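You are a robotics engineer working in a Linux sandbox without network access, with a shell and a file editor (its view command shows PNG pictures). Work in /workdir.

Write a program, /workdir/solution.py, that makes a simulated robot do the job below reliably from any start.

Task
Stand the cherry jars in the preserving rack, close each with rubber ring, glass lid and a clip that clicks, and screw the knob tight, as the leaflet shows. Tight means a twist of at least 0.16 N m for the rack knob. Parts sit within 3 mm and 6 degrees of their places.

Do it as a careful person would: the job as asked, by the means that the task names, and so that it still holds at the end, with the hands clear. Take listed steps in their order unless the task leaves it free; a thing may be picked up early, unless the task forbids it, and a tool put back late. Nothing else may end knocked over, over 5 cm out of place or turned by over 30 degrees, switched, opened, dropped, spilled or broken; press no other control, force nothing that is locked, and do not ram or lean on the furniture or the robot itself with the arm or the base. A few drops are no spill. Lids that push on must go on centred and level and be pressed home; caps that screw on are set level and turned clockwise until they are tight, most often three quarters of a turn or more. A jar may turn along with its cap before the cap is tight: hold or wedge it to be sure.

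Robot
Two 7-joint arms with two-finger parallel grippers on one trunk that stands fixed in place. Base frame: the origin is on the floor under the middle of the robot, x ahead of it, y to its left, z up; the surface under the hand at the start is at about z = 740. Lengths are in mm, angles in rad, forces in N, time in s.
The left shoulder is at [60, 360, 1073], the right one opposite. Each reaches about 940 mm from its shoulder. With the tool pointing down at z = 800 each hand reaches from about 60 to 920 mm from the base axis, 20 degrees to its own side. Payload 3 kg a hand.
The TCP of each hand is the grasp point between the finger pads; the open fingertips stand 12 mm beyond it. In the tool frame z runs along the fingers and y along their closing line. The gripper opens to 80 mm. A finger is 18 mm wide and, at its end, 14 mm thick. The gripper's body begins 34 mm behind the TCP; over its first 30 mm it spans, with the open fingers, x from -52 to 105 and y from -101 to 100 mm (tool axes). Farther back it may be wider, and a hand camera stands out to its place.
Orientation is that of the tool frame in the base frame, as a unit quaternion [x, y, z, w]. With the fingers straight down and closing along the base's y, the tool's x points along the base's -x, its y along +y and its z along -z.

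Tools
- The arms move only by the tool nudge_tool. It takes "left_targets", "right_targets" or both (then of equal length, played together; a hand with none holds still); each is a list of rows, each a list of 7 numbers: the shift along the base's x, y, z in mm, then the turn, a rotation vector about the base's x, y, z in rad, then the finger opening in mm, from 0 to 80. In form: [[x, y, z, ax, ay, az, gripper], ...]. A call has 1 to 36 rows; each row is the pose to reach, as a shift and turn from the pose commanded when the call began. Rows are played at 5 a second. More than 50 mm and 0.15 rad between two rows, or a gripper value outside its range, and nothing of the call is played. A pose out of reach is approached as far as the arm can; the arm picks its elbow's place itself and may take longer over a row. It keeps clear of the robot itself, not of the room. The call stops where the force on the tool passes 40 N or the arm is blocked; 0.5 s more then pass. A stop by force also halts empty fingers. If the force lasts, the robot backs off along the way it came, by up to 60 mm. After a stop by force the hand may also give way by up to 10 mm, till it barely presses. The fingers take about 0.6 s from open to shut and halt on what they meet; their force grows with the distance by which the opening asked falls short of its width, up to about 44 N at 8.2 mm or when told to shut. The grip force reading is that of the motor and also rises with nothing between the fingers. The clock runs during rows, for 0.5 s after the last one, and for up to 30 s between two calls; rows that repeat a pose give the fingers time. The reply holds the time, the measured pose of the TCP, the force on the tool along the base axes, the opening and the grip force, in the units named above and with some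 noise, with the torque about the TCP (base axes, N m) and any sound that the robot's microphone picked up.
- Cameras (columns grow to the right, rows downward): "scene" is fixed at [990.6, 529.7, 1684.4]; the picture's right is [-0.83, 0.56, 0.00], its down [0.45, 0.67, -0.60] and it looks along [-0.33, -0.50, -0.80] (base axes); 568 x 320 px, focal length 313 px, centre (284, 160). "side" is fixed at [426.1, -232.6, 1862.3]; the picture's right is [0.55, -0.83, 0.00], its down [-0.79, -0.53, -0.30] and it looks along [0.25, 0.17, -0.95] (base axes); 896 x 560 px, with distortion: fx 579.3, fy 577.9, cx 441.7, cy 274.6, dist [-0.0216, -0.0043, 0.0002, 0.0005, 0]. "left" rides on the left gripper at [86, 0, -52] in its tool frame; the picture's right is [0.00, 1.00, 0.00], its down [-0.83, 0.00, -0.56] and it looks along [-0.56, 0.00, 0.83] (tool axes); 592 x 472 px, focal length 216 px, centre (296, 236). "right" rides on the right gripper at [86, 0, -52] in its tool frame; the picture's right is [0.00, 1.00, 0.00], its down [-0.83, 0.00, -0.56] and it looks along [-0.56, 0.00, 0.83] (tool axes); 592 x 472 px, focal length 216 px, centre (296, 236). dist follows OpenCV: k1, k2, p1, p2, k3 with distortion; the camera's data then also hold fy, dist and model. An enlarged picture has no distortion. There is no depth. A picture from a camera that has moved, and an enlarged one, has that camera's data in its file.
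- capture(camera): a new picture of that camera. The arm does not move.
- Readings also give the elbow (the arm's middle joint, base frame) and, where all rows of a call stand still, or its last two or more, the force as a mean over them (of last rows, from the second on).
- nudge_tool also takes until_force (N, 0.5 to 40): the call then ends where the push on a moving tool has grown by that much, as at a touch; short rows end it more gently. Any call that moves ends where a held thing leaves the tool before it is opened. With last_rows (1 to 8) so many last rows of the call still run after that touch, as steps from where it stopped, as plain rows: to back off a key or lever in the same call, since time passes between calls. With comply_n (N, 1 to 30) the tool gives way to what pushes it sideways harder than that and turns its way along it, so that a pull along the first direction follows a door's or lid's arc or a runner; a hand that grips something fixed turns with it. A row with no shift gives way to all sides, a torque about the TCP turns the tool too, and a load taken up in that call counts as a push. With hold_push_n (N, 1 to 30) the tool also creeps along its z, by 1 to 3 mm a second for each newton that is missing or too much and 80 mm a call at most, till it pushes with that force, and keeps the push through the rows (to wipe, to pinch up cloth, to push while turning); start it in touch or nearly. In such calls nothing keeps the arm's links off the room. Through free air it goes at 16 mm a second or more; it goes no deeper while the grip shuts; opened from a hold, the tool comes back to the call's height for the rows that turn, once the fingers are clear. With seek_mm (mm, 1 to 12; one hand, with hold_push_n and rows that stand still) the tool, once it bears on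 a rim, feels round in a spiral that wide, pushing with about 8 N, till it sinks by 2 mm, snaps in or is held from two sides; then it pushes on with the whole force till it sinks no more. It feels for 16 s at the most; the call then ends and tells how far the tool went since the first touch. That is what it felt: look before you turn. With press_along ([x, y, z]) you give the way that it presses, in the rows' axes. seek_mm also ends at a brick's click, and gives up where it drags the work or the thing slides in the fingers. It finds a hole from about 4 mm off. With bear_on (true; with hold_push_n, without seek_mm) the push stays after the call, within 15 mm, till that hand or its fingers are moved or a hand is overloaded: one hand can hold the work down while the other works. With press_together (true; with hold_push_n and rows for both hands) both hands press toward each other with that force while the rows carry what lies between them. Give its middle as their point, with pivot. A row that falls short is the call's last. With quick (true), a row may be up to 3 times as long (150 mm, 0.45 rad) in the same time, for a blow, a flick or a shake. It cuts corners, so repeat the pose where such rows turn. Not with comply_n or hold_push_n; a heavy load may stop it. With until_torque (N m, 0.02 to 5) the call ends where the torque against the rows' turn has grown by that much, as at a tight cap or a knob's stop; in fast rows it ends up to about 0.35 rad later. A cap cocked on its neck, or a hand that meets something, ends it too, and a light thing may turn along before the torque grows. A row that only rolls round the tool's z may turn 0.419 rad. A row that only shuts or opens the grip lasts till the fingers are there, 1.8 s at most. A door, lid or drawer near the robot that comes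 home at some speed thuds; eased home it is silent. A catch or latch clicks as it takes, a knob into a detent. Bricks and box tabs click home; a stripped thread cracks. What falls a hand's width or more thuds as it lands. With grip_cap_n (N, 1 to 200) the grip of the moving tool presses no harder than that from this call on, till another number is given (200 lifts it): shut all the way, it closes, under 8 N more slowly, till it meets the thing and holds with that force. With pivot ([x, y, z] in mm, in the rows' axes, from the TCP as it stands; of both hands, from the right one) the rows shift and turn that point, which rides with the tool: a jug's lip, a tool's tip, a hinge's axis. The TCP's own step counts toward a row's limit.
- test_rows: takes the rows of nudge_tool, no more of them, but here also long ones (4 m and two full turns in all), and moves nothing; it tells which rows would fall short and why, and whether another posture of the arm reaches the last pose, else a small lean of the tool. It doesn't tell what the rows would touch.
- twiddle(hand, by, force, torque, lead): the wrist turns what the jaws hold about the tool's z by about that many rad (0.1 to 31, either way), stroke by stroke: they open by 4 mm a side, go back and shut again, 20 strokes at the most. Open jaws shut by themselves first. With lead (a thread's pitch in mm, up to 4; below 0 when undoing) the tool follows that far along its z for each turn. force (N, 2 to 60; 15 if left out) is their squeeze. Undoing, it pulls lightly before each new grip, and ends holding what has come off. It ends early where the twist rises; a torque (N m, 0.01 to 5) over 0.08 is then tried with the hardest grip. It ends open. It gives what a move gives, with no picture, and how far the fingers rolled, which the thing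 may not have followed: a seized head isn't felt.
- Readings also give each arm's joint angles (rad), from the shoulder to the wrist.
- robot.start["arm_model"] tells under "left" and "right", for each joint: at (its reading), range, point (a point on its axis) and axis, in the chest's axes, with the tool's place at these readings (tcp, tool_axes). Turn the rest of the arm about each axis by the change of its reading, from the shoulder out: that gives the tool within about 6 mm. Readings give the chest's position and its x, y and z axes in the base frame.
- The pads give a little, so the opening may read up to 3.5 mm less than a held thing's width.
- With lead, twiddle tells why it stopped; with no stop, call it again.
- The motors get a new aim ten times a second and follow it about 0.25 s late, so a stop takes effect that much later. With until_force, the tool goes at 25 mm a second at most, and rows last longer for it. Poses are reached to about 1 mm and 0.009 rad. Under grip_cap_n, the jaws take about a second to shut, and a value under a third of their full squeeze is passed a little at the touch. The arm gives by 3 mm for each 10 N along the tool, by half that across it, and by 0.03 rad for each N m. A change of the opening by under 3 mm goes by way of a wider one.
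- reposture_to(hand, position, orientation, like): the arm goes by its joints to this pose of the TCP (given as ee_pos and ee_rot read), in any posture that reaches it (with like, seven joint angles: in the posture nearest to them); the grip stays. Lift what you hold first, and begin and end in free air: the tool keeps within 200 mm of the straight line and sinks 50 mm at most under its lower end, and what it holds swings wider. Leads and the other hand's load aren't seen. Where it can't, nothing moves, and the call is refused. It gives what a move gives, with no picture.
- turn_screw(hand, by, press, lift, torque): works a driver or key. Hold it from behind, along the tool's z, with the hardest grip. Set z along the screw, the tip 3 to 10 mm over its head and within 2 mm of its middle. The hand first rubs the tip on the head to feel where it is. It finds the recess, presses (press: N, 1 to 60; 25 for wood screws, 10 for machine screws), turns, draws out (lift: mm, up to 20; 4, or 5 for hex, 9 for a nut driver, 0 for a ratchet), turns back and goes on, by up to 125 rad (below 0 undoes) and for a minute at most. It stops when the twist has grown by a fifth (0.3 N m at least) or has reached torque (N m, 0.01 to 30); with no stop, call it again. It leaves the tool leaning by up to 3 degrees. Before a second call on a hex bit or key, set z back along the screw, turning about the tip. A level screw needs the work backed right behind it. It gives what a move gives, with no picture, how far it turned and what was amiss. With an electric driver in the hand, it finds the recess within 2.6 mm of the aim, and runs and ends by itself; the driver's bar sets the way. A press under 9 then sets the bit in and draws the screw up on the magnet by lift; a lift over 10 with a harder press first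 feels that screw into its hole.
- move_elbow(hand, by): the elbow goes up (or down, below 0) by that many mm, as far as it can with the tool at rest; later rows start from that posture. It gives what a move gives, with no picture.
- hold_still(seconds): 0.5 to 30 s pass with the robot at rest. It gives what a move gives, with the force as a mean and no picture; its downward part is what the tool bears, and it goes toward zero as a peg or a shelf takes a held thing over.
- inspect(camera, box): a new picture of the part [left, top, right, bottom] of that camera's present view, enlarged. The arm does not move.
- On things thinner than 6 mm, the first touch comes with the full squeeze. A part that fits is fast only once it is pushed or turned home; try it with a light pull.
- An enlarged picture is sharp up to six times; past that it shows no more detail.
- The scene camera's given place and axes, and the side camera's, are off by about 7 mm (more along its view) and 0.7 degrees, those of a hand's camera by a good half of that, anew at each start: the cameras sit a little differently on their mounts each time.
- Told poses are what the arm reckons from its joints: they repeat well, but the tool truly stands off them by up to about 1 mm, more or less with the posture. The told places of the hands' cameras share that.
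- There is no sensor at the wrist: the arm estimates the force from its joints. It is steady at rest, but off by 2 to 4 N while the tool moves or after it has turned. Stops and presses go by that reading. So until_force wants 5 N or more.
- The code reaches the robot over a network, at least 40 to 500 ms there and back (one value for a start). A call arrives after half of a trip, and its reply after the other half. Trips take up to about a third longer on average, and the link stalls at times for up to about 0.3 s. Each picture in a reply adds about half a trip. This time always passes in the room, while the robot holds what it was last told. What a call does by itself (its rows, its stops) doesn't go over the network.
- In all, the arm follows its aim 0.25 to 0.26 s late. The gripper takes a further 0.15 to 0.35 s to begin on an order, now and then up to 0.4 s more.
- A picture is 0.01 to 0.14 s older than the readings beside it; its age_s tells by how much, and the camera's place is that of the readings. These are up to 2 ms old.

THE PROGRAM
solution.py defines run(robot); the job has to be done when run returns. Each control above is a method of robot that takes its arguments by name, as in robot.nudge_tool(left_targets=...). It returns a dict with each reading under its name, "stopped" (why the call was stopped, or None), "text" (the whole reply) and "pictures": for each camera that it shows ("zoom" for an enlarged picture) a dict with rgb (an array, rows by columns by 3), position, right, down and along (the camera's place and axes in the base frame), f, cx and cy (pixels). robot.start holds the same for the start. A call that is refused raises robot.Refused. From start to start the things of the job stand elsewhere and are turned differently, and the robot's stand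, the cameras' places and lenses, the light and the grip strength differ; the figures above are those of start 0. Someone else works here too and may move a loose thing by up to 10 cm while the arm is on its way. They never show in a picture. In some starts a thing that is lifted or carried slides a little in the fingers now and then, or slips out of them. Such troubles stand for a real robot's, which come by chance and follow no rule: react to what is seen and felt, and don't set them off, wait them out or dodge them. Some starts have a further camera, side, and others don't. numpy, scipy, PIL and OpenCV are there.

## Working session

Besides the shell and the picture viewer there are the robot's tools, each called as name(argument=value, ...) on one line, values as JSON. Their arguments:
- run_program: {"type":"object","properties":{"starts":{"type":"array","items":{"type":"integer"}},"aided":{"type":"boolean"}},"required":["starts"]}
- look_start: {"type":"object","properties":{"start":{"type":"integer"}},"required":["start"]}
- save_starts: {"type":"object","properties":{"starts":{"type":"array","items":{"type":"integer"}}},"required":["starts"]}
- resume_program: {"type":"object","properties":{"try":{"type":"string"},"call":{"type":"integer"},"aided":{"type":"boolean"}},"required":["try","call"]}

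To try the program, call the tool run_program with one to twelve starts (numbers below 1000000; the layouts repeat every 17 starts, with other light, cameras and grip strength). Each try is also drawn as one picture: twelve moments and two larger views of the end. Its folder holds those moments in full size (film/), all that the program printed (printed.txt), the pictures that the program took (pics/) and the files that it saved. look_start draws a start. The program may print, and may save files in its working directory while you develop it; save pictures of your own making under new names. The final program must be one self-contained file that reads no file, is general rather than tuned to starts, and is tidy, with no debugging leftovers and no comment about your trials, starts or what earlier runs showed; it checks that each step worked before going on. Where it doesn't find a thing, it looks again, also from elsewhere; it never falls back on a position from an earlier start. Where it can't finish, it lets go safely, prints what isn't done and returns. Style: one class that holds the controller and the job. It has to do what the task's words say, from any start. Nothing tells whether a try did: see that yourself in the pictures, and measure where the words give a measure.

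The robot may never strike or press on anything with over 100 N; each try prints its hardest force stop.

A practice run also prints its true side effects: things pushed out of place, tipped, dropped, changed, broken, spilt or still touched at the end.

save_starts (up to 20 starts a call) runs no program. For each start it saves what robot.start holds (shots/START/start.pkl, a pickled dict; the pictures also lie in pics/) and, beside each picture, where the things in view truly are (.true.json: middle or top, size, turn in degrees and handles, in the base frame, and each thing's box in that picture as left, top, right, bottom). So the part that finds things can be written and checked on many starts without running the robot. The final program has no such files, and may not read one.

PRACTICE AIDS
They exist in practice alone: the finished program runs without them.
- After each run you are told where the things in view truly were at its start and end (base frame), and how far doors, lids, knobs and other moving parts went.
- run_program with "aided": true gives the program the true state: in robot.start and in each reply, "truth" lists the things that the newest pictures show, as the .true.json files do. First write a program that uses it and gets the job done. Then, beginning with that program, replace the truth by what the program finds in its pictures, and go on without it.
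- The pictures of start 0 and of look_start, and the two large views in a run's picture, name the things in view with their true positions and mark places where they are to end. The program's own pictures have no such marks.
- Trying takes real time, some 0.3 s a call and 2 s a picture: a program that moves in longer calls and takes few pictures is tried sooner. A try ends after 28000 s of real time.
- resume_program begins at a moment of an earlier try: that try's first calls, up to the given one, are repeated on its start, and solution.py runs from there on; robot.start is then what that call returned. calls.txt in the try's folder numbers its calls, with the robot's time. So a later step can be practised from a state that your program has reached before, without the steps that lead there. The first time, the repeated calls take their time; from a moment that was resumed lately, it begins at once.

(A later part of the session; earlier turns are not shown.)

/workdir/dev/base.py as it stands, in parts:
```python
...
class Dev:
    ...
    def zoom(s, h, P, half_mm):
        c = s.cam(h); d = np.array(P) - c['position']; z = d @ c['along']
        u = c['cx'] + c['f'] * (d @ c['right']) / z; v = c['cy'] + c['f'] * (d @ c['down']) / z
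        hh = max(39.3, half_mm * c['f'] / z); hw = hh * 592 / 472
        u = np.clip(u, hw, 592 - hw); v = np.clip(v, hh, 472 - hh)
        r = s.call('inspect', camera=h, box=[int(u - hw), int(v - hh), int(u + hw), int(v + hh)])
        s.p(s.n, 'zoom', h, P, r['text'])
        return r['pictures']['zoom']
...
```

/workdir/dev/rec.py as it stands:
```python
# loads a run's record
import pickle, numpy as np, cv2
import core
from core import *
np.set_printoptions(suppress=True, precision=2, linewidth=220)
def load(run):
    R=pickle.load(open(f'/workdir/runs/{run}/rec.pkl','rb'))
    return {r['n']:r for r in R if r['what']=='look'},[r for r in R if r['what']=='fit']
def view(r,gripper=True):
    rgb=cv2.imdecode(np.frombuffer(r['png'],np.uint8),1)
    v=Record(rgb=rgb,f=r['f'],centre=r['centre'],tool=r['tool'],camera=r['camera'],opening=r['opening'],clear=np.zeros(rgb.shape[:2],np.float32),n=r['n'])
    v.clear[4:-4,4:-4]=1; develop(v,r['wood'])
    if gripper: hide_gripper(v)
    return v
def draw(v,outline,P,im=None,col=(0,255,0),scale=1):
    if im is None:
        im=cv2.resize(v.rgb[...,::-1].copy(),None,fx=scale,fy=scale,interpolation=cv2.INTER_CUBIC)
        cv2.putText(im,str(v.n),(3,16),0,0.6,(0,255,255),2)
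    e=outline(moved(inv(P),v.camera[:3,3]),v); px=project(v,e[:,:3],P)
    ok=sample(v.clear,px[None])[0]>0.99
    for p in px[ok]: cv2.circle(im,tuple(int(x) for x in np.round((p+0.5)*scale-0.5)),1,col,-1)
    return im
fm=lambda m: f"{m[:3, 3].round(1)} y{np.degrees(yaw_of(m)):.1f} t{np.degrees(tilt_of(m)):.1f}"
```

View /tmp/m.png

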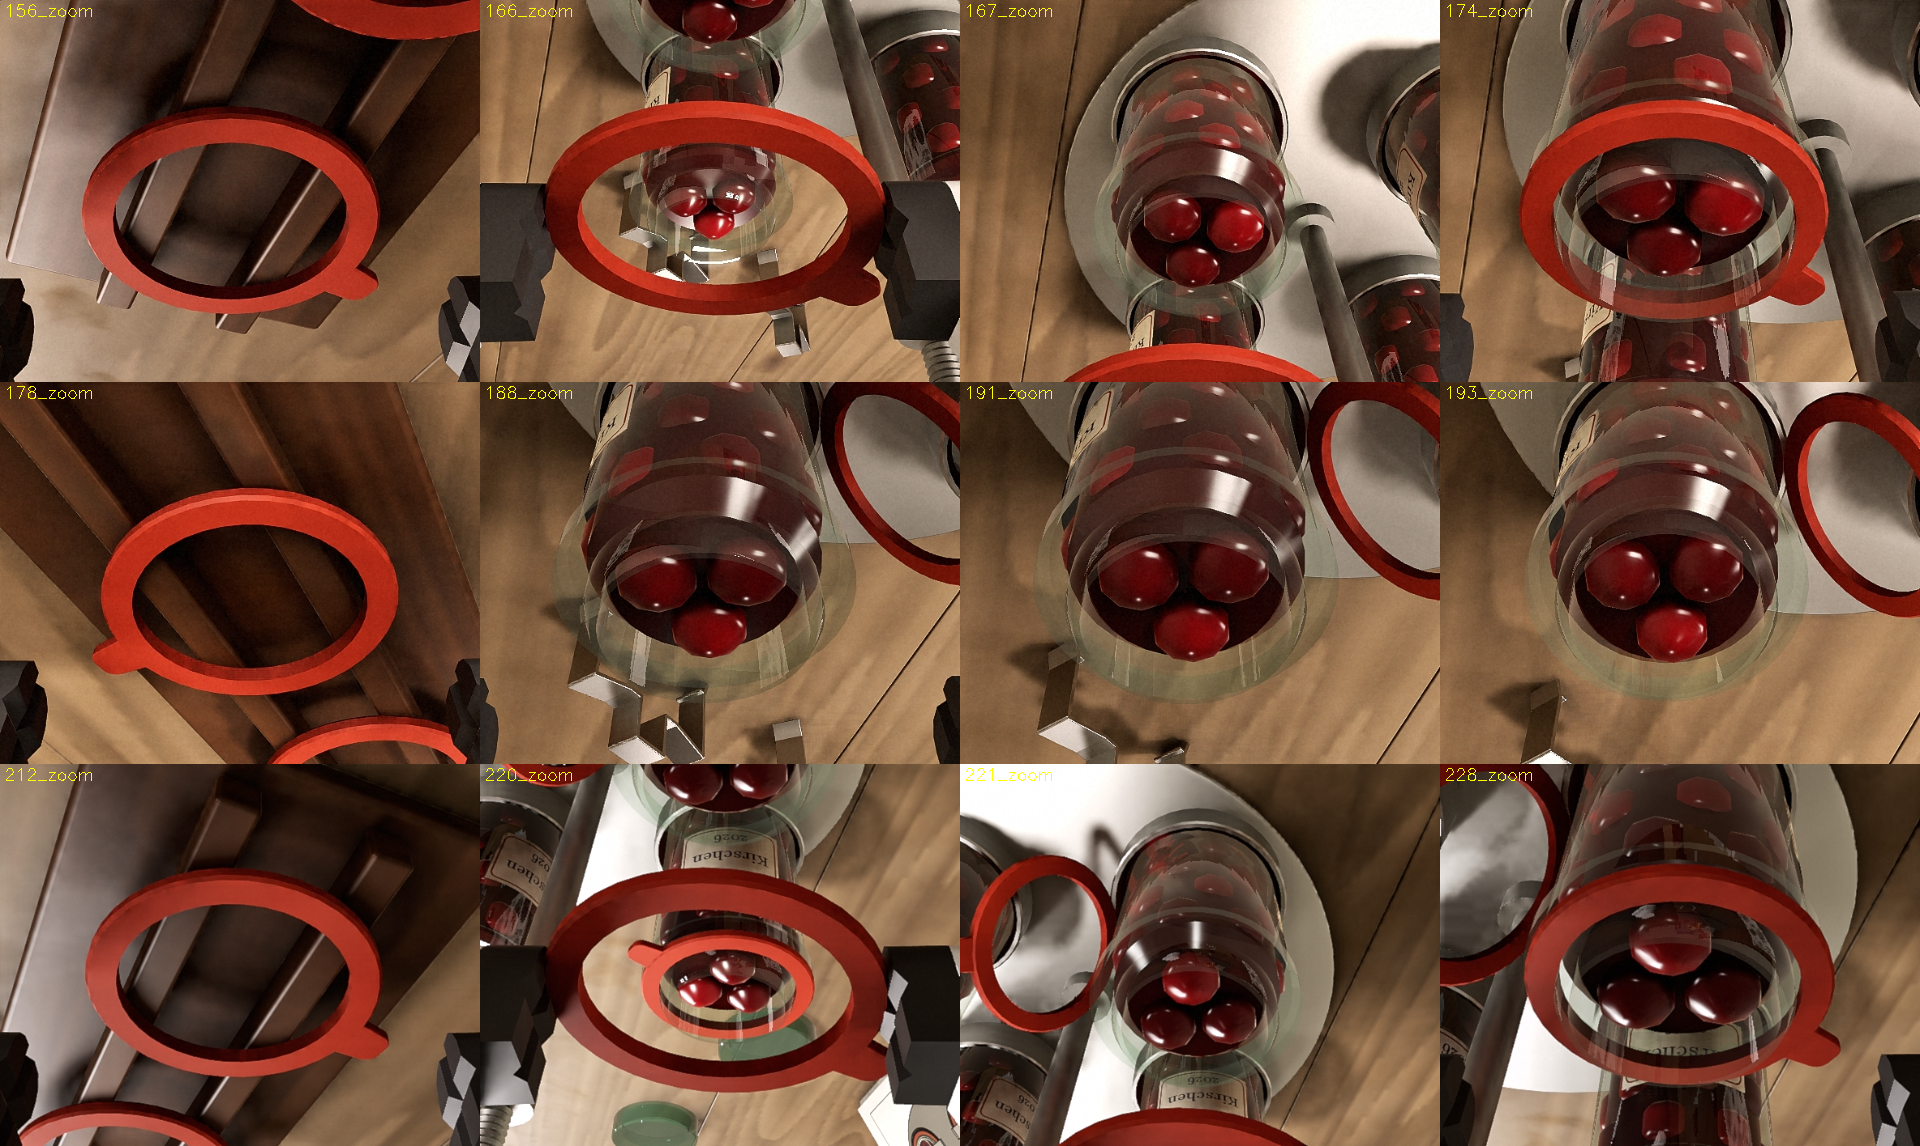

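```bash
cd /workdir/runs; ls 028_start87/film; python3 - <<'E'
import glob,cv2,numpy as np,os,json
for d in ['028_start87']:
    for f in sorted(glob.glob(d+'/film/*')): 
        im=cv2.imread(f); print(f, None if im is None else im.shape)
    print(sorted(glob.glob(d+'/pics/*.png'))[-5:])
E
tail -22 028_start87/calls.txt | awk '{printf "%s:%s:%s ", $1,$2,substr($4,1,3)}'; cat ../dev/endp.py | head -30
```

```text
00_0s.png
01_34s.png
02_89s.png
03_134s.png
04_173s.png
05_246s.png
06_306s.png
07_424s.png
08_522s.png
09_719s.png
10_883s.png
11_1011s.png
028_start87/film/00_0s.png (400, 640, 3)
028_start87/film/01_34s.png (400, 640, 3)
028_start87/film/02_89s.png (400, 640, 3)
028_start87/film/03_134s.png (400, 640, 3)
028_start87/film/04_173s.png (400, 640, 3)
028_start87/film/05_246s.png (400, 640, 3)
028_start87/film/06_306s.png (400, 640, 3)
028_start87/film/07_424s.png (400, 640, 3)
028_start87/film/08_522s.png (400, 640, 3)
028_start87/film/09_719s.png (400, 640, 3)
028_start87/film/10_883s.png (400, 640, 3)
028_start87/film/11_1011s.png (400, 640, 3)
['028_start87/pics/409_zoom.png', '028_start87/pics/418_zoom.png', '028_start87/pics/427_zoom.png', '028_start87/pics/428_zoom.png', '028_start87/pics/439_zoom.png']
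371:796.1:ins 372:799.1:nud 373:800.0:nud 374:802.8:nud 375:804.2:nud 376:806.4:nud 377:809.4:nud 378:810.8:nud 379:810.9:ins 380:811.4:ins 381:813.3:nud 382:814.4:nud 383:816.0:nud 384:883.5:twi 385:950.3:twi 386:999.4:twi 387:1001.8:nud 388:1001.9:ins 389:1005.1:nud 390:1008.9:nud 391:1009.9:nud 392:1010.9:nud from rec import *; from mont import mont; import sys,glob
ims=[]
for d in sorted(glob.glob(f'/workdir/runs/{sys.argv[1]}_*')):
    L,F=load(d.split('/')[-1]); r=L[max(L)]
    im=cv2.imdecode(np.frombuffer(r['png'],np.uint8),1)[...,::-1].copy(); cv2.putText(im,d.split('_')[-1],(3,24),0,0.9,(0,255,255),2); ims.append(im)
mont(ims,'m.png',4,375)
```

```bash
cd /workdir/runs; cat > ../dev/endv.py <<'E'
import glob,cv2,numpy as np,os,sys
ims=[]
for d in sorted(glob.glob(f'/workdir/runs/{sys.argv[1]}_*')):
    z=sorted(glob.glob(d+'/pics/*zoom.png'))
    im=cv2.resize(cv2.imread(z[int(sys.argv[2])]),(480,382)); cv2.putText(im,d.split('_')[-1],(4,20),0,.7,(0,255,255),2); ims.append(im)
while len(ims)%4: ims.append(ims[0]*0)
cv2.imwrite(sys.argv[3],np.vstack([np.hstack(ims[i:i+4]) for i in range(0,len(ims),4)]))
E
python3 ../dev/endv.py 028 -1 /tmp/e1.png; python3 ../dev/endv.py 028 -2 /tmp/e2.png
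python3 - <<'E'
import glob
# runs of nudges between pictures: long ones mean repeated seating attempts
for d in sorted(glob.glob('/workdir/runs/02[58]_*')):
    L=[l.split() for l in open(d+'/calls.txt')]
    runs=[];n=0
    for l in L:
        if l[3].startswith('nudge'): n+=1
        else:
            if n>=11: runs.append((l[0],n))
            n=0
    print(d.split('/')[-1],runs)
E
```

```text
025_start119 []
025_start137 [('56', 11)]
025_start24 []
025_start25 []
025_start27 []
025_start29 []
025_start31 [('194', 19), ('215', 19), ('234', 17)]
025_start32 [('179', 19), ('200', 19), ('221', 19), ('245', 22)]
025_start84 []
025_start94 []
025_start96 []
025_start98 [('183', 13)]
028_start101 []
028_start136 []
028_start154 [('43', 13)]
028_start87 []
028_start88 []
028_start89 []
028_start90 [('203', 19), ('224', 19), ('245', 19), ('269', 22)]
028_start91 []
028_start92 []
028_start93 []
028_start95 []
028_start99 [('225', 19), ('242', 15)]
```

View /tmp/e1.png

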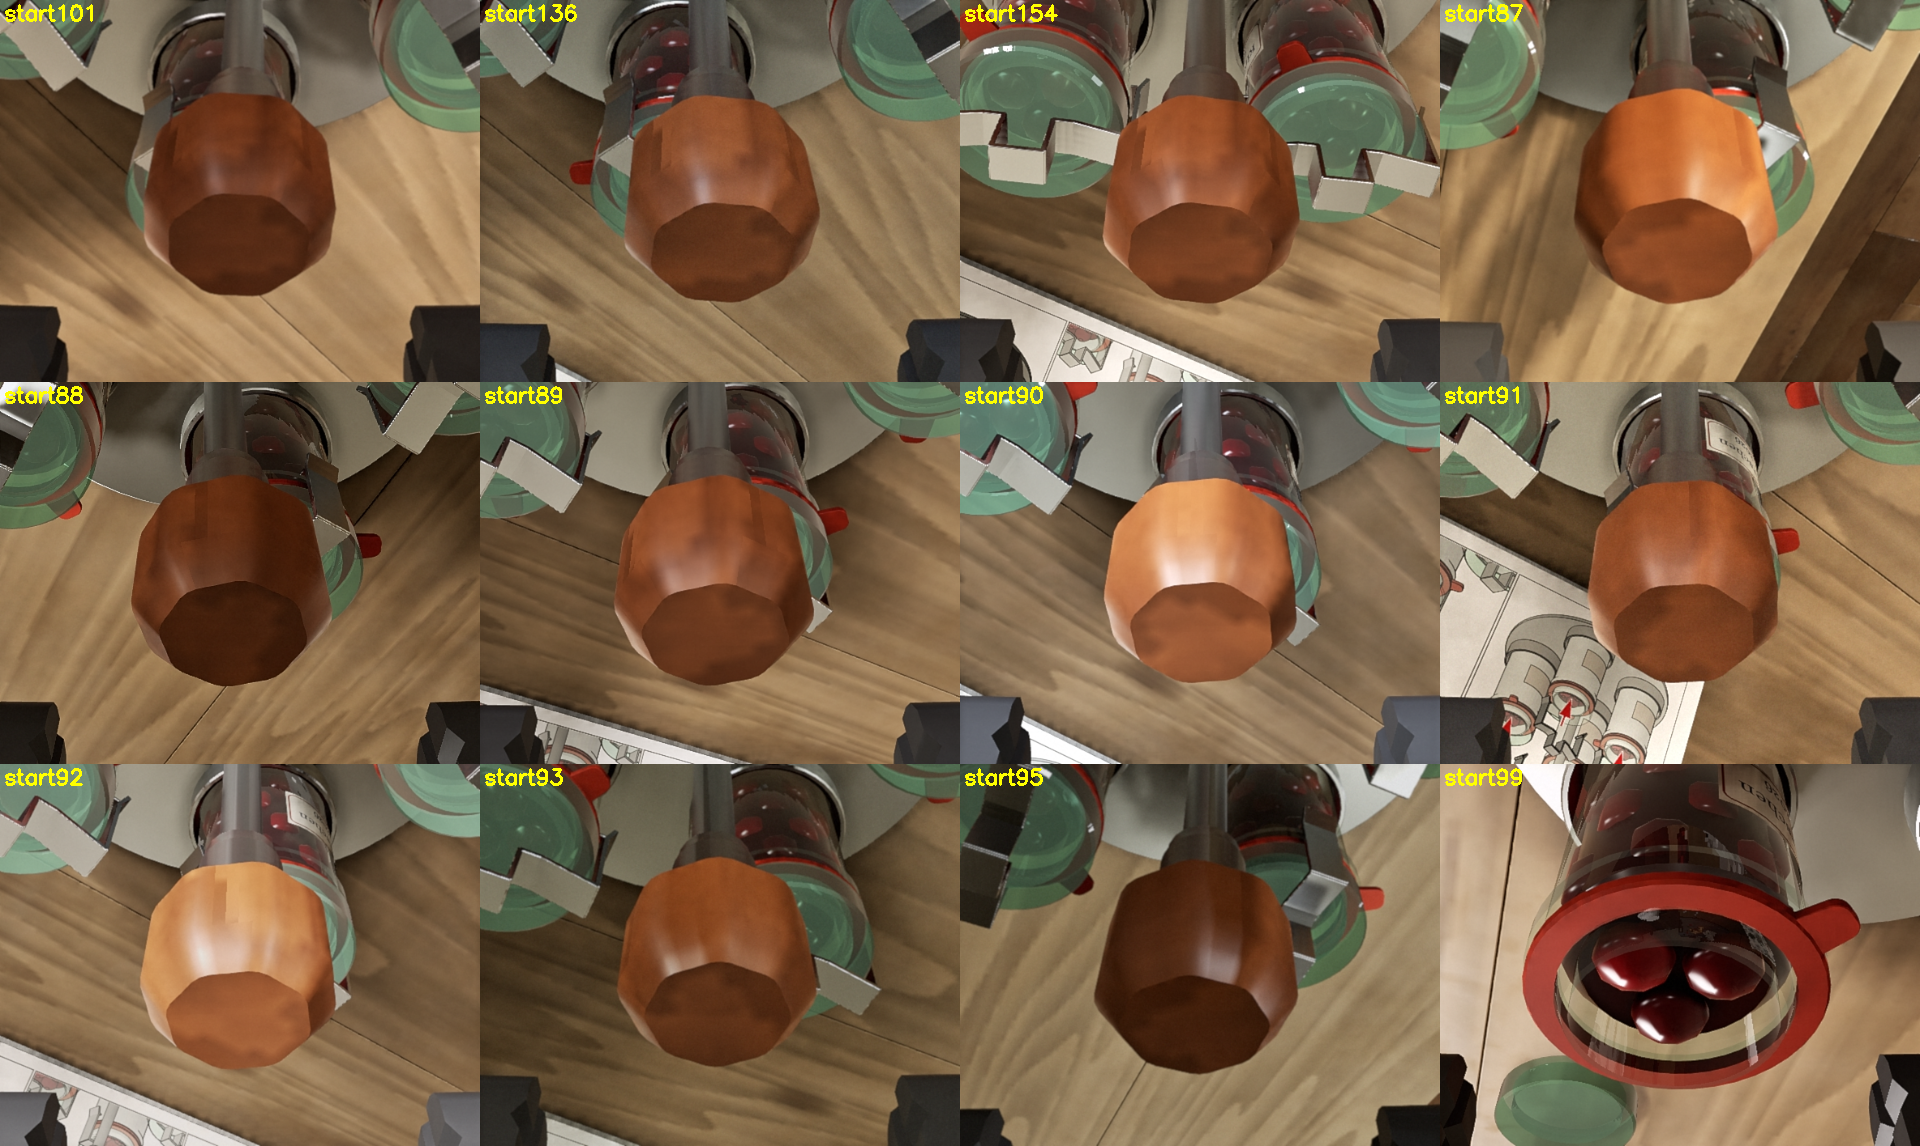

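```bash
cd /workdir/runs; cat > ../dev/around.py <<'E'
import glob,cv2,numpy as np,os,sys,json
def pics(d):
    calls=[l.split() for l in open(d+'/calls.txt')]
    n=[int(c[0]) for c in calls if c[3].startswith(('inspect','capture'))]
    fs=[f for f in sorted(glob.glob(d+'/pics/*.png'),key=lambda f:int(os.path.basename(f).split('_')[0])) if not os.path.basename(f).startswith('000')]
    return dict(zip(n,fs))
if __name__=='__main__':
    ims=[]
    for a in sys.argv[1:]:
        d,lo,hi=a.split(':')
        for n,f in pics('/workdir/runs/'+d).items():
            if int(lo)<=n<=int(hi):
                j=json.load(open(f[:-4]+'.json')); 
                im=cv2.resize(cv2.imread(f),(400,318)); cv2.putText(im,f"{d[4:]} {n}",(4,16),0,.55,(0,255,255),1); ims.append(im); print(d,n,j['position'],np.round(j['along'],2))
    while len(ims)%5: ims.append(ims[0]*0)
    cv2.imwrite('/tmp/m.png',np.vstack([np.hstack(ims[i:i+5]) for i in range(0,len(ims),5)]))
E
python3 ../dev/around.py 028_start90:170:225 025_start31:160:216 025_start32:145:201
```

```text
028_start90 174 [352.8, -90.1, 836.5] [ 0.17 -0.54 -0.83]
028_start90 182 [459.5, 127.8, 937.1] [ 0.08 -0.56 -0.83]
028_start90 183 [459.5, 127.8, 937.1] [ 0.08 -0.56 -0.83]
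028_start90 203 [453.7, 128.7, 920.1] [ 0.14 -0.57 -0.81]
028_start90 204 [453.6, 128.7, 920.1] [ 0.14 -0.57 -0.81]
028_start90 224 [451.4, 135.7, 931.2] [ 0.18 -0.68 -0.72]
028_start90 225 [451.4, 135.7, 931.1] [ 0.18 -0.68 -0.72]
025_start31 161 [590.5, -6.1, 900.0] [-0.15  0.55 -0.83]
025_start31 165 [334.9, -388.0, 837.6] [ 0.21  0.52 -0.83]
025_start31 173 [526.1, -118.5, 938.7] [-0.15  0.54 -0.83]
025_start31 174 [526.1, -118.5, 938.8] [-0.15  0.54 -0.83]
025_start31 194 [529.6, -115.7, 927.0] [-0.22  0.5  -0.84]
025_start31 195 [529.6, -115.7, 927.0] [-0.22  0.5  -0.84]
025_start31 215 [528.2, -112.2, 954.4] [-0.2   0.46 -0.86]
025_start31 216 [528.2, -112.2, 954.3] [-0.2   0.46 -0.86]
025_start32 146 [522.9, 206.0, 899.3] [ 0.08 -0.56 -0.83]
025_start32 150 [409.2, -120.4, 836.6] [-0.22 -0.52 -0.83]
025_start32 158 [446.8, 100.6, 937.5] [ 0.08 -0.56 -0.83]
025_start32 159 [446.9, 100.6, 936.7] [ 0.08 -0.56 -0.83]
025_start32 179 [450.9, 106.0, 917.2] [ 0.   -0.62 -0.78]
025_start32 180 [450.9, 105.9, 917.1] [ 0.   -0.62 -0.78]
025_start32 200 [450.2, 113.4, 929.6] [ 0.   -0.71 -0.71]
025_start32 201 [450.2, 113.4, 929.5] [ 0.   -0.71 -0.71]
```

View /tmp/m.png

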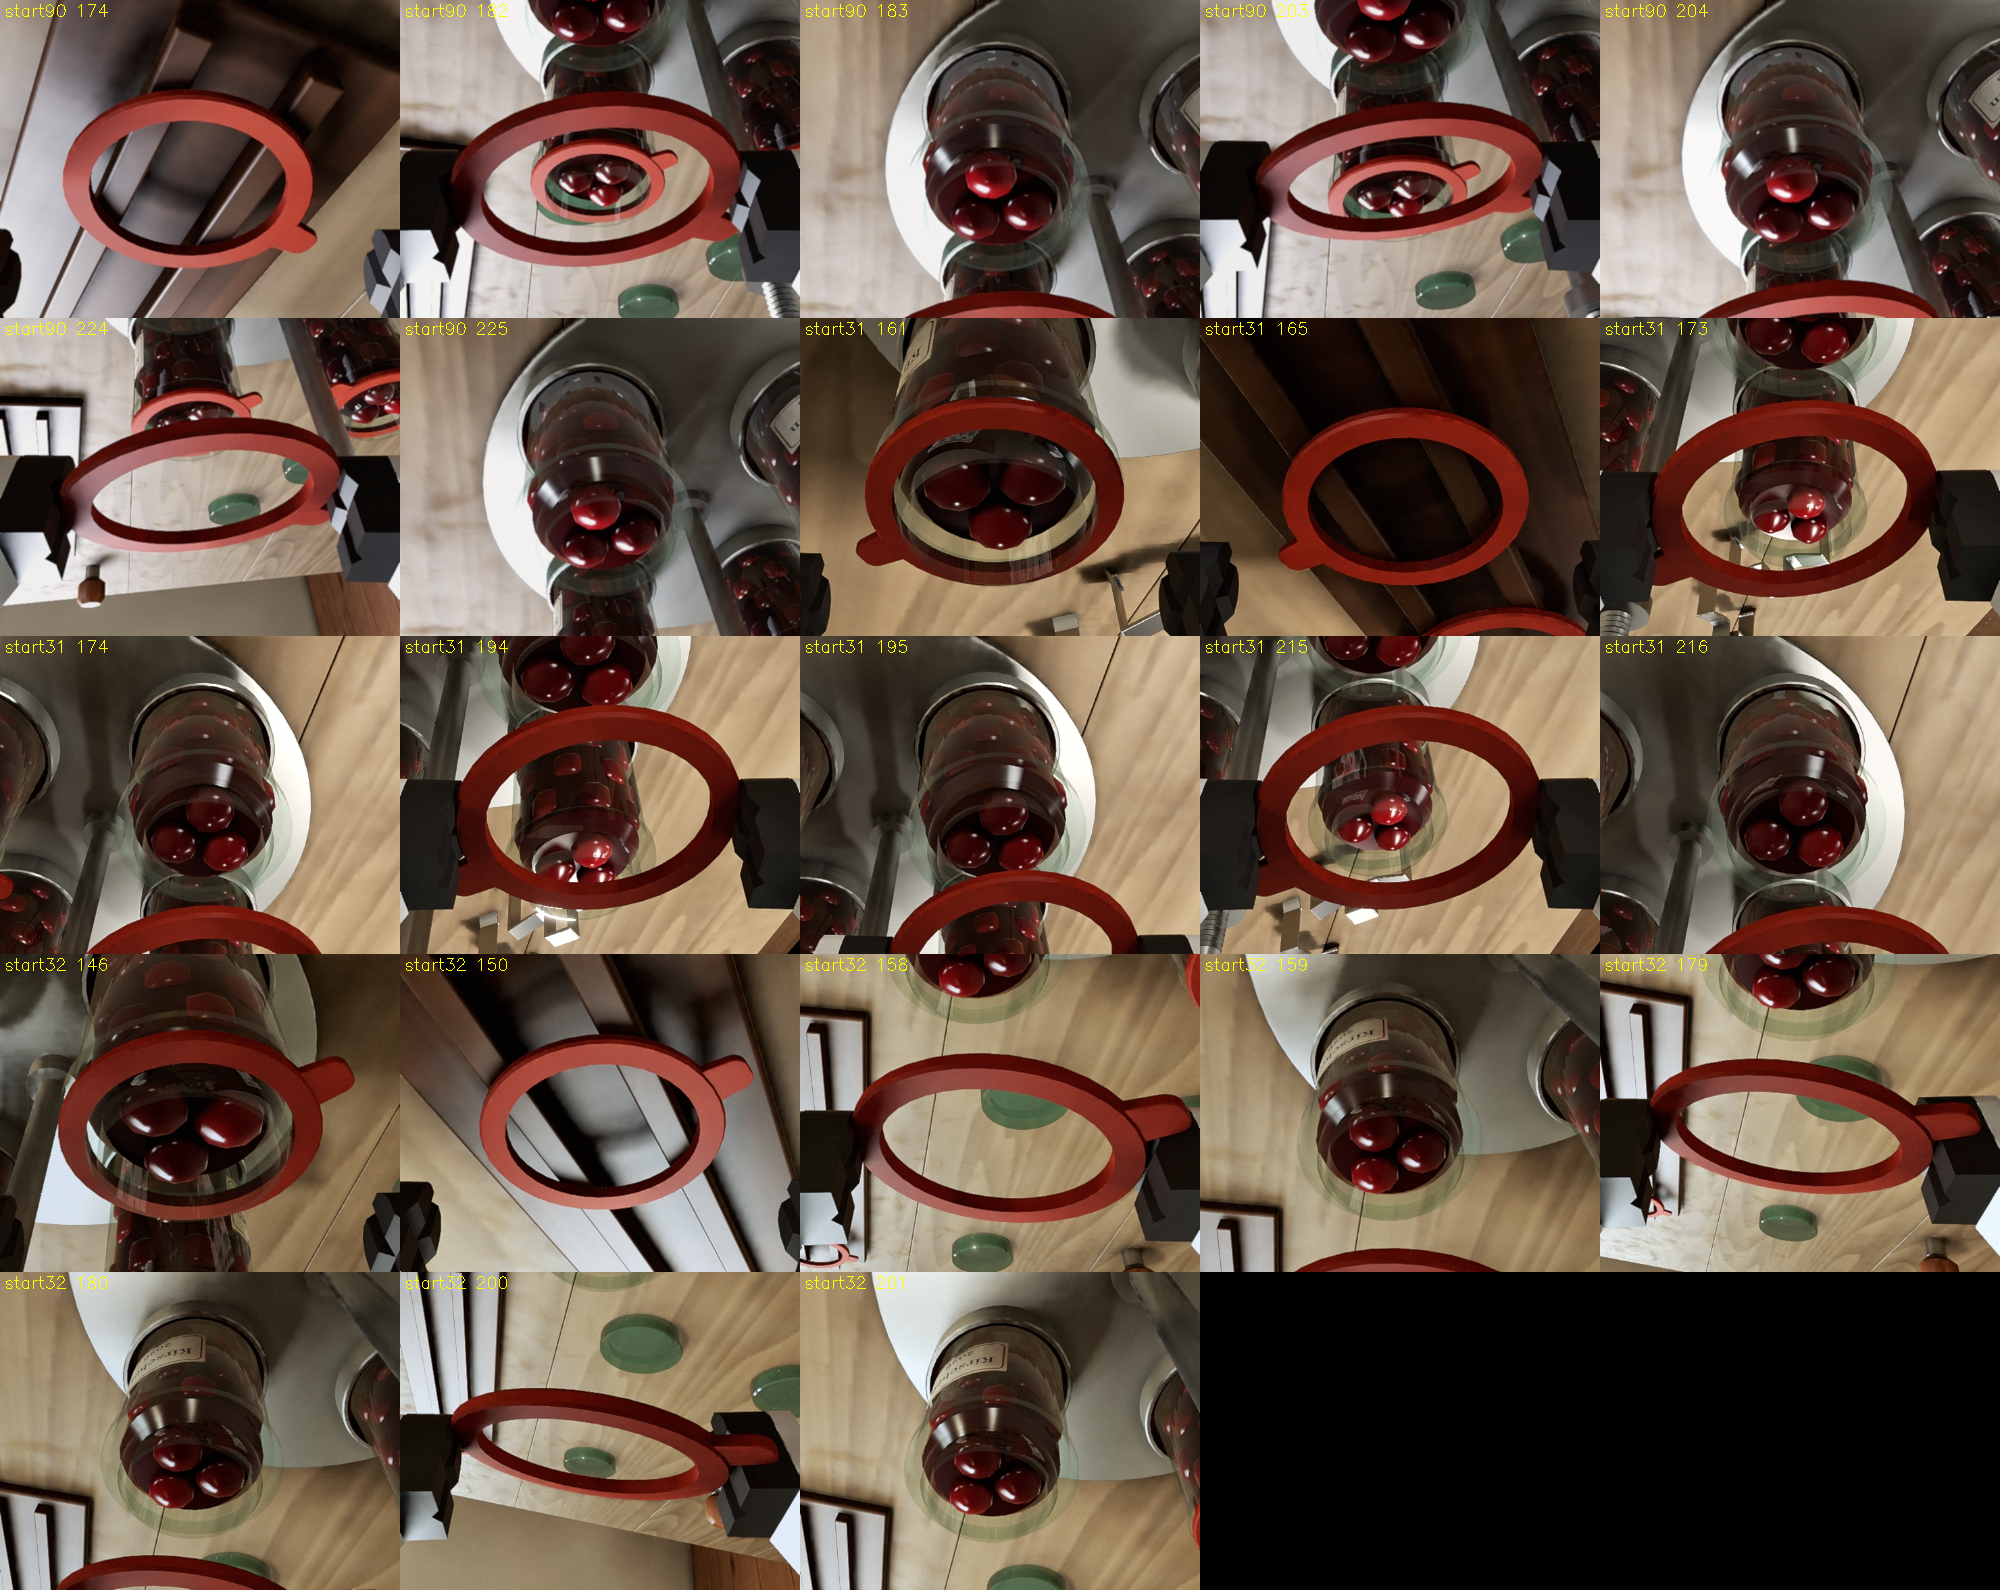

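```bash
cd /workdir/dev; sed -n 1,330p head.py
```

```text
"""Stands four cherry jars in the preserving rack, closes them and screws the knob tight.

Lengths are in mm and angles in rad. A pose is a 4 x 4 matrix. A part's own frame has its origin
under the middle of its foot and z up; a clip's x runs along it, a ring's x toward its tab.
"""
import itertools
import math
from functools import partial
from types import SimpleNamespace as Record

import cv2
import numpy as np
from numpy.linalg import inv, norm
from scipy.ndimage import gaussian_filter1d
from scipy.spatial.transform import Rotation

TABLE = 740.0
TABLE_HALF = np.array([359.0, 649.0])
RAILS = 16.0                      # height of the rails on which the rings lie
CLEAR = TABLE + 175               # nothing but the leaflet stands this high
REACH = 708.0                     # from the shoulder to the wrist
RACK_ROOM = 188.0                 # from the middle of a full rack to where a hand fits beside it
SIDES = {'left': 1, 'right': -1}
STATIONS = ((540, 430), (680, 230), (520, 40))
STEPS = ('jar', 'ring', 'lid', 'clip', 'knob')
ON_TABLE = ('jar', 'lid', 'clip', 'knob')
STACK = (0, 85, 85, 91, 108)      # height of what stands on a seat after each step
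FULL = [4, 4, 4, 4]
FAINT = 0.03                      # contrast per pixel of an edge that counts half

# tips: height above the part's foot of the fingertips in the grip; match: how well its outline must fit a picture
# seated, home, rim: heights above the table of its foot in place, of its foot or the fingertips once it cannot
# miss that place, and of the edge that it must pass on the way
PARTS = {
    'jar': Record(radius=28, height=81, tips=42.5, width=51, opening=70, force=30, match=0.4, seated=4, home=10, rim=17),
    'ring': Record(radius=28, height=3, tips=-1, width=54.5, opening=70, force=15, match=0.55, seated=76, home=78.4, rim=85),
    'lid': Record(radius=28, height=12, tips=1.5, width=55, opening=70, force=20, match=0.5, seated=79, home=82, rim=85),
    'clip': Record(radius=33, height=42, tips=32.5, width=13, opening=28, force=40, match=0.42, seated=64.5, home=76, rim=91),
    'knob': Record(radius=17, height=42, tips=19, width=32.5, opening=52, force=30, match=0.42, seated=134.5, home=148, rim=147),
    'rack': Record(radius=100, height=147, tips=112, width=9, opening=40, force=40, match=0.38),
}
# A part on its side is a kind of its own, with its origin under its middle and its x toward its top.
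# To be stood up it is gripped at x = ahead, with the tool at the pitch lean.
LYING = {
    'lying jar': Record(standing='jar', radius=48, height=54, tips=18, ahead=10, lean=-0.39, match=0.36),
    'lying clip': Record(standing='clip', radius=39, height=12.2, tips=1.5, ahead=24, lean=-0.39),
    'lying knob': Record(standing='knob', radius=26, height=32.4, tips=9, ahead=12, lean=-0.48),
}
PARTS.update({kind: Record(**{**vars(PARTS[part.standing]), **vars(part)}) for kind, part in LYING.items()})
LONG = ('clip', *LYING)


# ---------------------------------------------------------------------------------------- poses

def pose(position=(0, 0, 0), turn=(0, 0, 0)):
    matrix = np.eye(4)
    matrix[:3, :3] = Rotation.from_rotvec(turn).as_matrix()
    matrix[:3, 3] = position
    return matrix


def upright(x, y, z, yaw=0.0):
    return pose((x, y, z), (0, 0, yaw))


def hand_pose(x, y, z, yaw=0.0, pitch=0.0):
    """The tool pointing down; a pitch below 0 leans it back toward its camera."""
    return upright(x, y, z, yaw) @ pose(turn=(0, np.pi + pitch, 0))


def raised(matrix, by):
    return pose((0, 0, by)) @ matrix


def moved(matrix, points):
    return np.asarray(points, float) @ matrix[:3, :3].T + matrix[:3, 3]


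def turn_of(matrix):
    return Rotation.from_matrix(matrix[:3, :3]).as_rotvec()


def yaw_of(matrix):
    return math.atan2(-matrix[0, 1], matrix[1, 1])


def tilt_of(matrix):
    return math.acos(min(1.0, abs(matrix[2, 2])))


def apart(a, b):
    return norm(a[:2, 3] - b[:2, 3])


def beside(points, pillars):
    """The level distance of each point from each upright cylinder (x, y, radius, top)."""
    return norm(points[:, None, :2] - pillars[:, :2], axis=2) - pillars[:, 2]


def angle_between(a, b):
    return norm(turn_of(inv(a) @ b))


def wrapped(angle, period=2 * np.pi):
    return (angle + period / 2) % period - period / 2


def on_rails(place):
    return place[2, 3] > TABLE + RAILS / 2


def shoulder(hand):
    return np.array([60.0, 360 * SIDES[hand], 1073])


def arm_of(hand, tool):
    """The line from the wrist to the shoulder, and the direction across the plane in which the arm bends."""
    back = shoulder(hand) - moved(tool, (0, 0, -207))
    across = np.cross(back, tool[:3, 2]) / norm(np.cross(back, tool[:3, 2]))
    return back - 88 * np.cross(tool[:3, 2], across), across


def bearing(hand, tool):
    x, y, _ = tool[:3, 3] - shoulder(hand)
    return math.atan2(y, x)


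def twist(hand, tool):
    """The tool's yaw against the arm's direction, counted so that it never passes the wrist's stop."""
    middle = -0.8 * SIDES[hand]
    return middle + wrapped(yaw_of(tool) - bearing(hand, tool) - middle)


def swing(hand, a, b):
    """How far the tool turns about the vertical on its way from a to b."""
    return twist(hand, b) + bearing(hand, b) - twist(hand, a) - bearing(hand, a)


def between(hand, a, b, share):
    """The tool's pose on its way from a to b."""
    first, last = (upright(*matrix[:3, 3], yaw_of(matrix)) for matrix in (a, b))
    lean = inv(first) @ a
    frame = upright(*(a[:3, 3] + share * (b[:3, 3] - a[:3, 3])), yaw_of(a) + share * swing(hand, a, b))
    return frame @ pose(turn=share * turn_of(inv(last) @ b @ inv(lean))) @ lean


def changed(place, change, pivot):
    """A pose after a shift and a turn in the axes of pivot, which is given in the pose's own frame."""
    return place @ pivot @ pose(change[:3], change[3:]) @ inv(pivot)


# ---------------------------------------------------------------------------------------- shapes

def box(x, y, z):
    return np.array(list(itertools.product(x, y, z)), float)


def circle(radius, z, corners=48):
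    angle = (np.arange(corners) + 0.5) * 2 * np.pi / corners
    return np.stack([radius * np.cos(angle), radius * np.sin(angle), np.full(corners, z)], 1)


def band(inner, outer, z):
    """Points that fill a flat ring."""
    points = patch((-outer, outer), (-outer, outer), z)
    radius = norm(points[:, :2], axis=1)
    return points[(radius >= inner) & (radius <= outer)]


def patch(x, y, z, step=1.5):
    """Points that fill a flat rectangle."""
    return box(np.arange(x[0], x[1] + 0.1, step), np.arange(y[0], y[1] + 0.1, step), [z])


def toppled(kind):
    """The pose of a part's own frame in the frame that it has when it lies."""
    part = PARTS[kind]
    return pose((-PARTS[part.standing].height / 2, 0, part.height / 2), (0, np.pi / 2, 0)) @ upright(0, 0, 0, np.pi / 2)


def forms_of(kind):
    """The kinds as which a part may be found: standing and, if it can topple, lying."""
    standing = LYING[kind].standing if kind in LYING else kind
    return [standing] + [form for form, part in LYING.items() if part.standing == standing]


def hull_of(kind):
    part = PARTS[kind]
    if kind in LYING:
        return moved(toppled(kind), hull_of(part.standing))
    if kind == 'clip':
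        return box((-33, -11, 11, 33), (-6, 6), (0, part.height))
    if kind == 'knob':
        return np.vstack([circle(9, 0, 16), circle(part.radius, 20, 16), circle(part.radius, part.height, 16)])
    return np.vstack([circle(part.radius, 0, 16), circle(part.radius, part.height, 16)])


def finger_points(opening):
    depths = np.vstack([box((-9, 9), (0, 7, 15), (-5, 12)), box((-10, 10), (14, 28), [-22])])
    return np.vstack([(depths + [0, opening / 2, 0]) * [1, side, 1] for side in (-1, 1)])


SEATS = circle(65, 0, 4)
TABLE_TOP = box(*zip(-TABLE_HALF, TABLE_HALF), [0])[[0, 1, 3, 2]]
LEAFLET = np.vstack([box((-3, 208), (-216, 216), [0]), box([102], (-216, 216), [294])])
LEAFLET_SLOPE = 0.36
HAND_BODY = np.vstack([patch((-21, 21), (-101, 102), -34, 10.5), patch((-52, -28), (-16, 16), -48, 8), patch((33, 105), (-24, 24), -42, 12),
                       box((-30, 30), (-101, 101), [-90]), *[circle(55, z, 16) for z in (-110, -190, -260)]])
FOREARM = box((0, 75, 150), (-85, 0, 85), [0])    # middles of balls that cover the wrist and the forearm's end


# An outline is a list of edge points with their directions, in the part's frame, as seen from an eye.

def line(a, b):
    a, b = np.array(a, float), np.array(b, float)
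    count = max(1, round(norm(b - a)))
    share = (np.arange(count)[:, None] + 0.5) / count
    return np.hstack([a + share * (b - a), np.tile((b - a) / norm(b - a), (count, 1))])


def chain(corners):
    return np.vstack([line(a, b) for a, b in zip(corners, corners[1:])])


def loop(corners):
    return chain([*corners, corners[0]])


def arc(eye, radius, z, side=1):
    """The half of a circle that is near the eye (side 1) or far from it (side -1)."""
    edges = loop(circle(radius, z))
    return edges[side * edges[:, :2] @ eye[:2] >= 0.15 * radius * norm(eye[:2])]


def silhouette(eye, *rings):
    """The outline of the convex body around some points."""
    corners = np.vstack(rings)
    rays = corners - eye
    flat = Rotation.align_vectors([[0, 0, 1]], [rays.mean(0)])[0].apply(rays)
    return loop(corners[cv2.convexHull((flat[:, :2] / flat[:, 2:]).astype(np.float32), returnPoints=False)[:, 0]])


def finger_outline(eye, view):
    edges = []
    for side in (-1, 1):
        y = lambda depth: side * (view.opening / 2 + depth)
        edges += [line((8.56, y(9.63), 8), (8.56, y(9.63), -3.8)), line((8.56, y(14.65), 7), (8.56, y(14.65), -3.8)),
                  line((7, y(3), 12), (7, y(12.6), 12)), line((-8.56, y(2.5), -4.84), (-8.56, y(8.1), -4.84))]
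    return np.vstack(edges)


def table_outline(eye, view):
    return loop(TABLE_TOP)[::6]


def jar_outline(eye, view):
    return np.vstack([silhouette(eye, circle(22.7, 3), circle(22.7, 64.8), circle(18, 69.8)),
                      silhouette(eye, circle(23, 0), circle(26, 3), circle(26, 66.7)),
                      silhouette(eye, circle(27.9, 66.7), circle(27.9, 72)),
                      silhouette(eye, circle(21.4, 72), circle(21.4, 77.8), circle(19.6, 80.9)),
                      arc(eye, 22.7, 64.8), loop(circle(18, 69.8)), loop(circle(18.4, 80.9))])


def ring_outline(eye, view):
    return np.vstack([silhouette(eye, circle(27.25, 0), circle(27.8, 0.55), circle(27.8, 2.4), circle(27.25, 2.95)),
                      arc(eye, 21.9, 2.95), arc(eye, 22, 0, -1)])


def lid_outline(eye, view):
    return silhouette(eye, circle(27.55, 0), circle(27.9, 0.35), circle(27.9, 10.8), circle(26.9, 11.75))


def clip_outline(eye, view):
    half = [(7.75, 42.2), (7.75, 27.8), (12.9, 27.8), (30.45, 32.1), (30.45, 6.5), (33.2, 0)]
    shape = [(-x, z) for x, z in half[::-1]] + half
    return np.vstack([chain([(x, y, z) for x, z in shape]) for y in (-6.1, 6.1)]
                     + [line((x, -6.1, z), (x, 6.1, z)) for x, z in shape if z > 30])


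def knob_outline(eye, view):
    head = silhouette(eye, circle(9.9, 14, 8), circle(17.2, 19.1, 8), circle(17.2, 35.6, 8), circle(12.35, 41.6, 8))
    top, foot = loop(circle(12.35, 41.6, 8)), silhouette(eye, circle(9, 0), circle(9, 12))
    passing = foot[:, :2] + (eye[:2] - foot[:, :2]) * (19.1 - foot[:, 2:3]) / max(eye[2], 20)
    return np.vstack([head, top[:len(top) * (eye[2] > 45)], foot[(foot[:, 2] < 12) & (norm(passing, axis=1) > 17.2)]])


def stud_outline(eye, view):
    return np.vstack([silhouette(eye, circle(8, 130), circle(8, 134)), arc(eye, 8, 134), loop(circle(3, 146)),
                      silhouette(eye, circle(3.95, 134), circle(3.95, 145), circle(3, 146))])


def collar_outline(eye, view):
    return np.vstack([silhouette(eye, circle(30.2, 4), circle(30.2, 16.8)), arc(eye, 28.8, 16.8), arc(eye, 26.5, 4, -1)])


def rack_outline(eye, view):
    return np.vstack([silhouette(eye, circle(100, 0), circle(100, 4))]
                     + [collar_outline(eye - seat, view) + [*seat, 0, 0, 0] for seat in SEATS])


def lying_outline(kind, eye, view):
    frame = toppled(kind)
    edges = OUTLINES[LYING[kind].standing](moved(inv(frame), eye), view)
    return np.hstack([moved(frame, edges[:, :3]), edges[:, 3:] @ frame[:3, :3].T])


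OUTLINES = {'jar': jar_outline, 'ring': ring_outline, 'lid': lid_outline, 'clip': clip_outline, 'knob': knob_outline,
            'rack': rack_outline, 'stud': stud_outline, **{kind: partial(lying_outline, kind) for kind in LYING}}


# A pattern is a colour, points that have it, points beside them that lack it, and the turns to try in degrees.

def clip_points(y):
    return [patch((-30, -9), y, 30), patch((9, 30), y, 30), patch((-6, 6), y, 42), patch((-30, -30), y, 14), patch((30, 30), y, 14)]


def leaflet_points(y):
    return [patch((LEAFLET_SLOPE * z - 3, LEAFLET_SLOPE * z + 3), y, z, 3) for z in (20, 80, 140, 200)]


PATTERNS = {
    'leaflet': ('grey', leaflet_points((-205, 205)) + [patch((3, 12), (-205, 205), 0, 3)],
                leaflet_points((-260, -220)) + leaflet_points((220, 260)) + [patch((-12, -3), (-205, 205), 0, 3)], range(-20, 21, 2)),
    'rack': ('grey', [band(70, 98, 4)], [band(103, 120, 4)], [0]),
    'jar': ('cherry', [band(0, 21, z) for z in (10, 35, 60)], [band(32, 42, z) for z in (10, 60)], [0]),
    'ring': ('rubber', [band(22.5, 27, 2)], [band(0, 18, 2), band(31, 36, 2)], [0]),
    'lid': ('green', [band(0, 26, 8)], [band(32, 40, 8)], [0]),
    'clip': ('steel', clip_points((-3, 3)), clip_points((-16, -12)) + clip_points((12, 16))
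             + [patch((-46, -40), (-6, 6), 30), patch((40, 46), (-6, 6), 30)], range(0, 180, 10)),
    'knob': ('brown', [band(0, 14, z) for z in (22, 38)], [band(23, 32, 30)], [0]),
```

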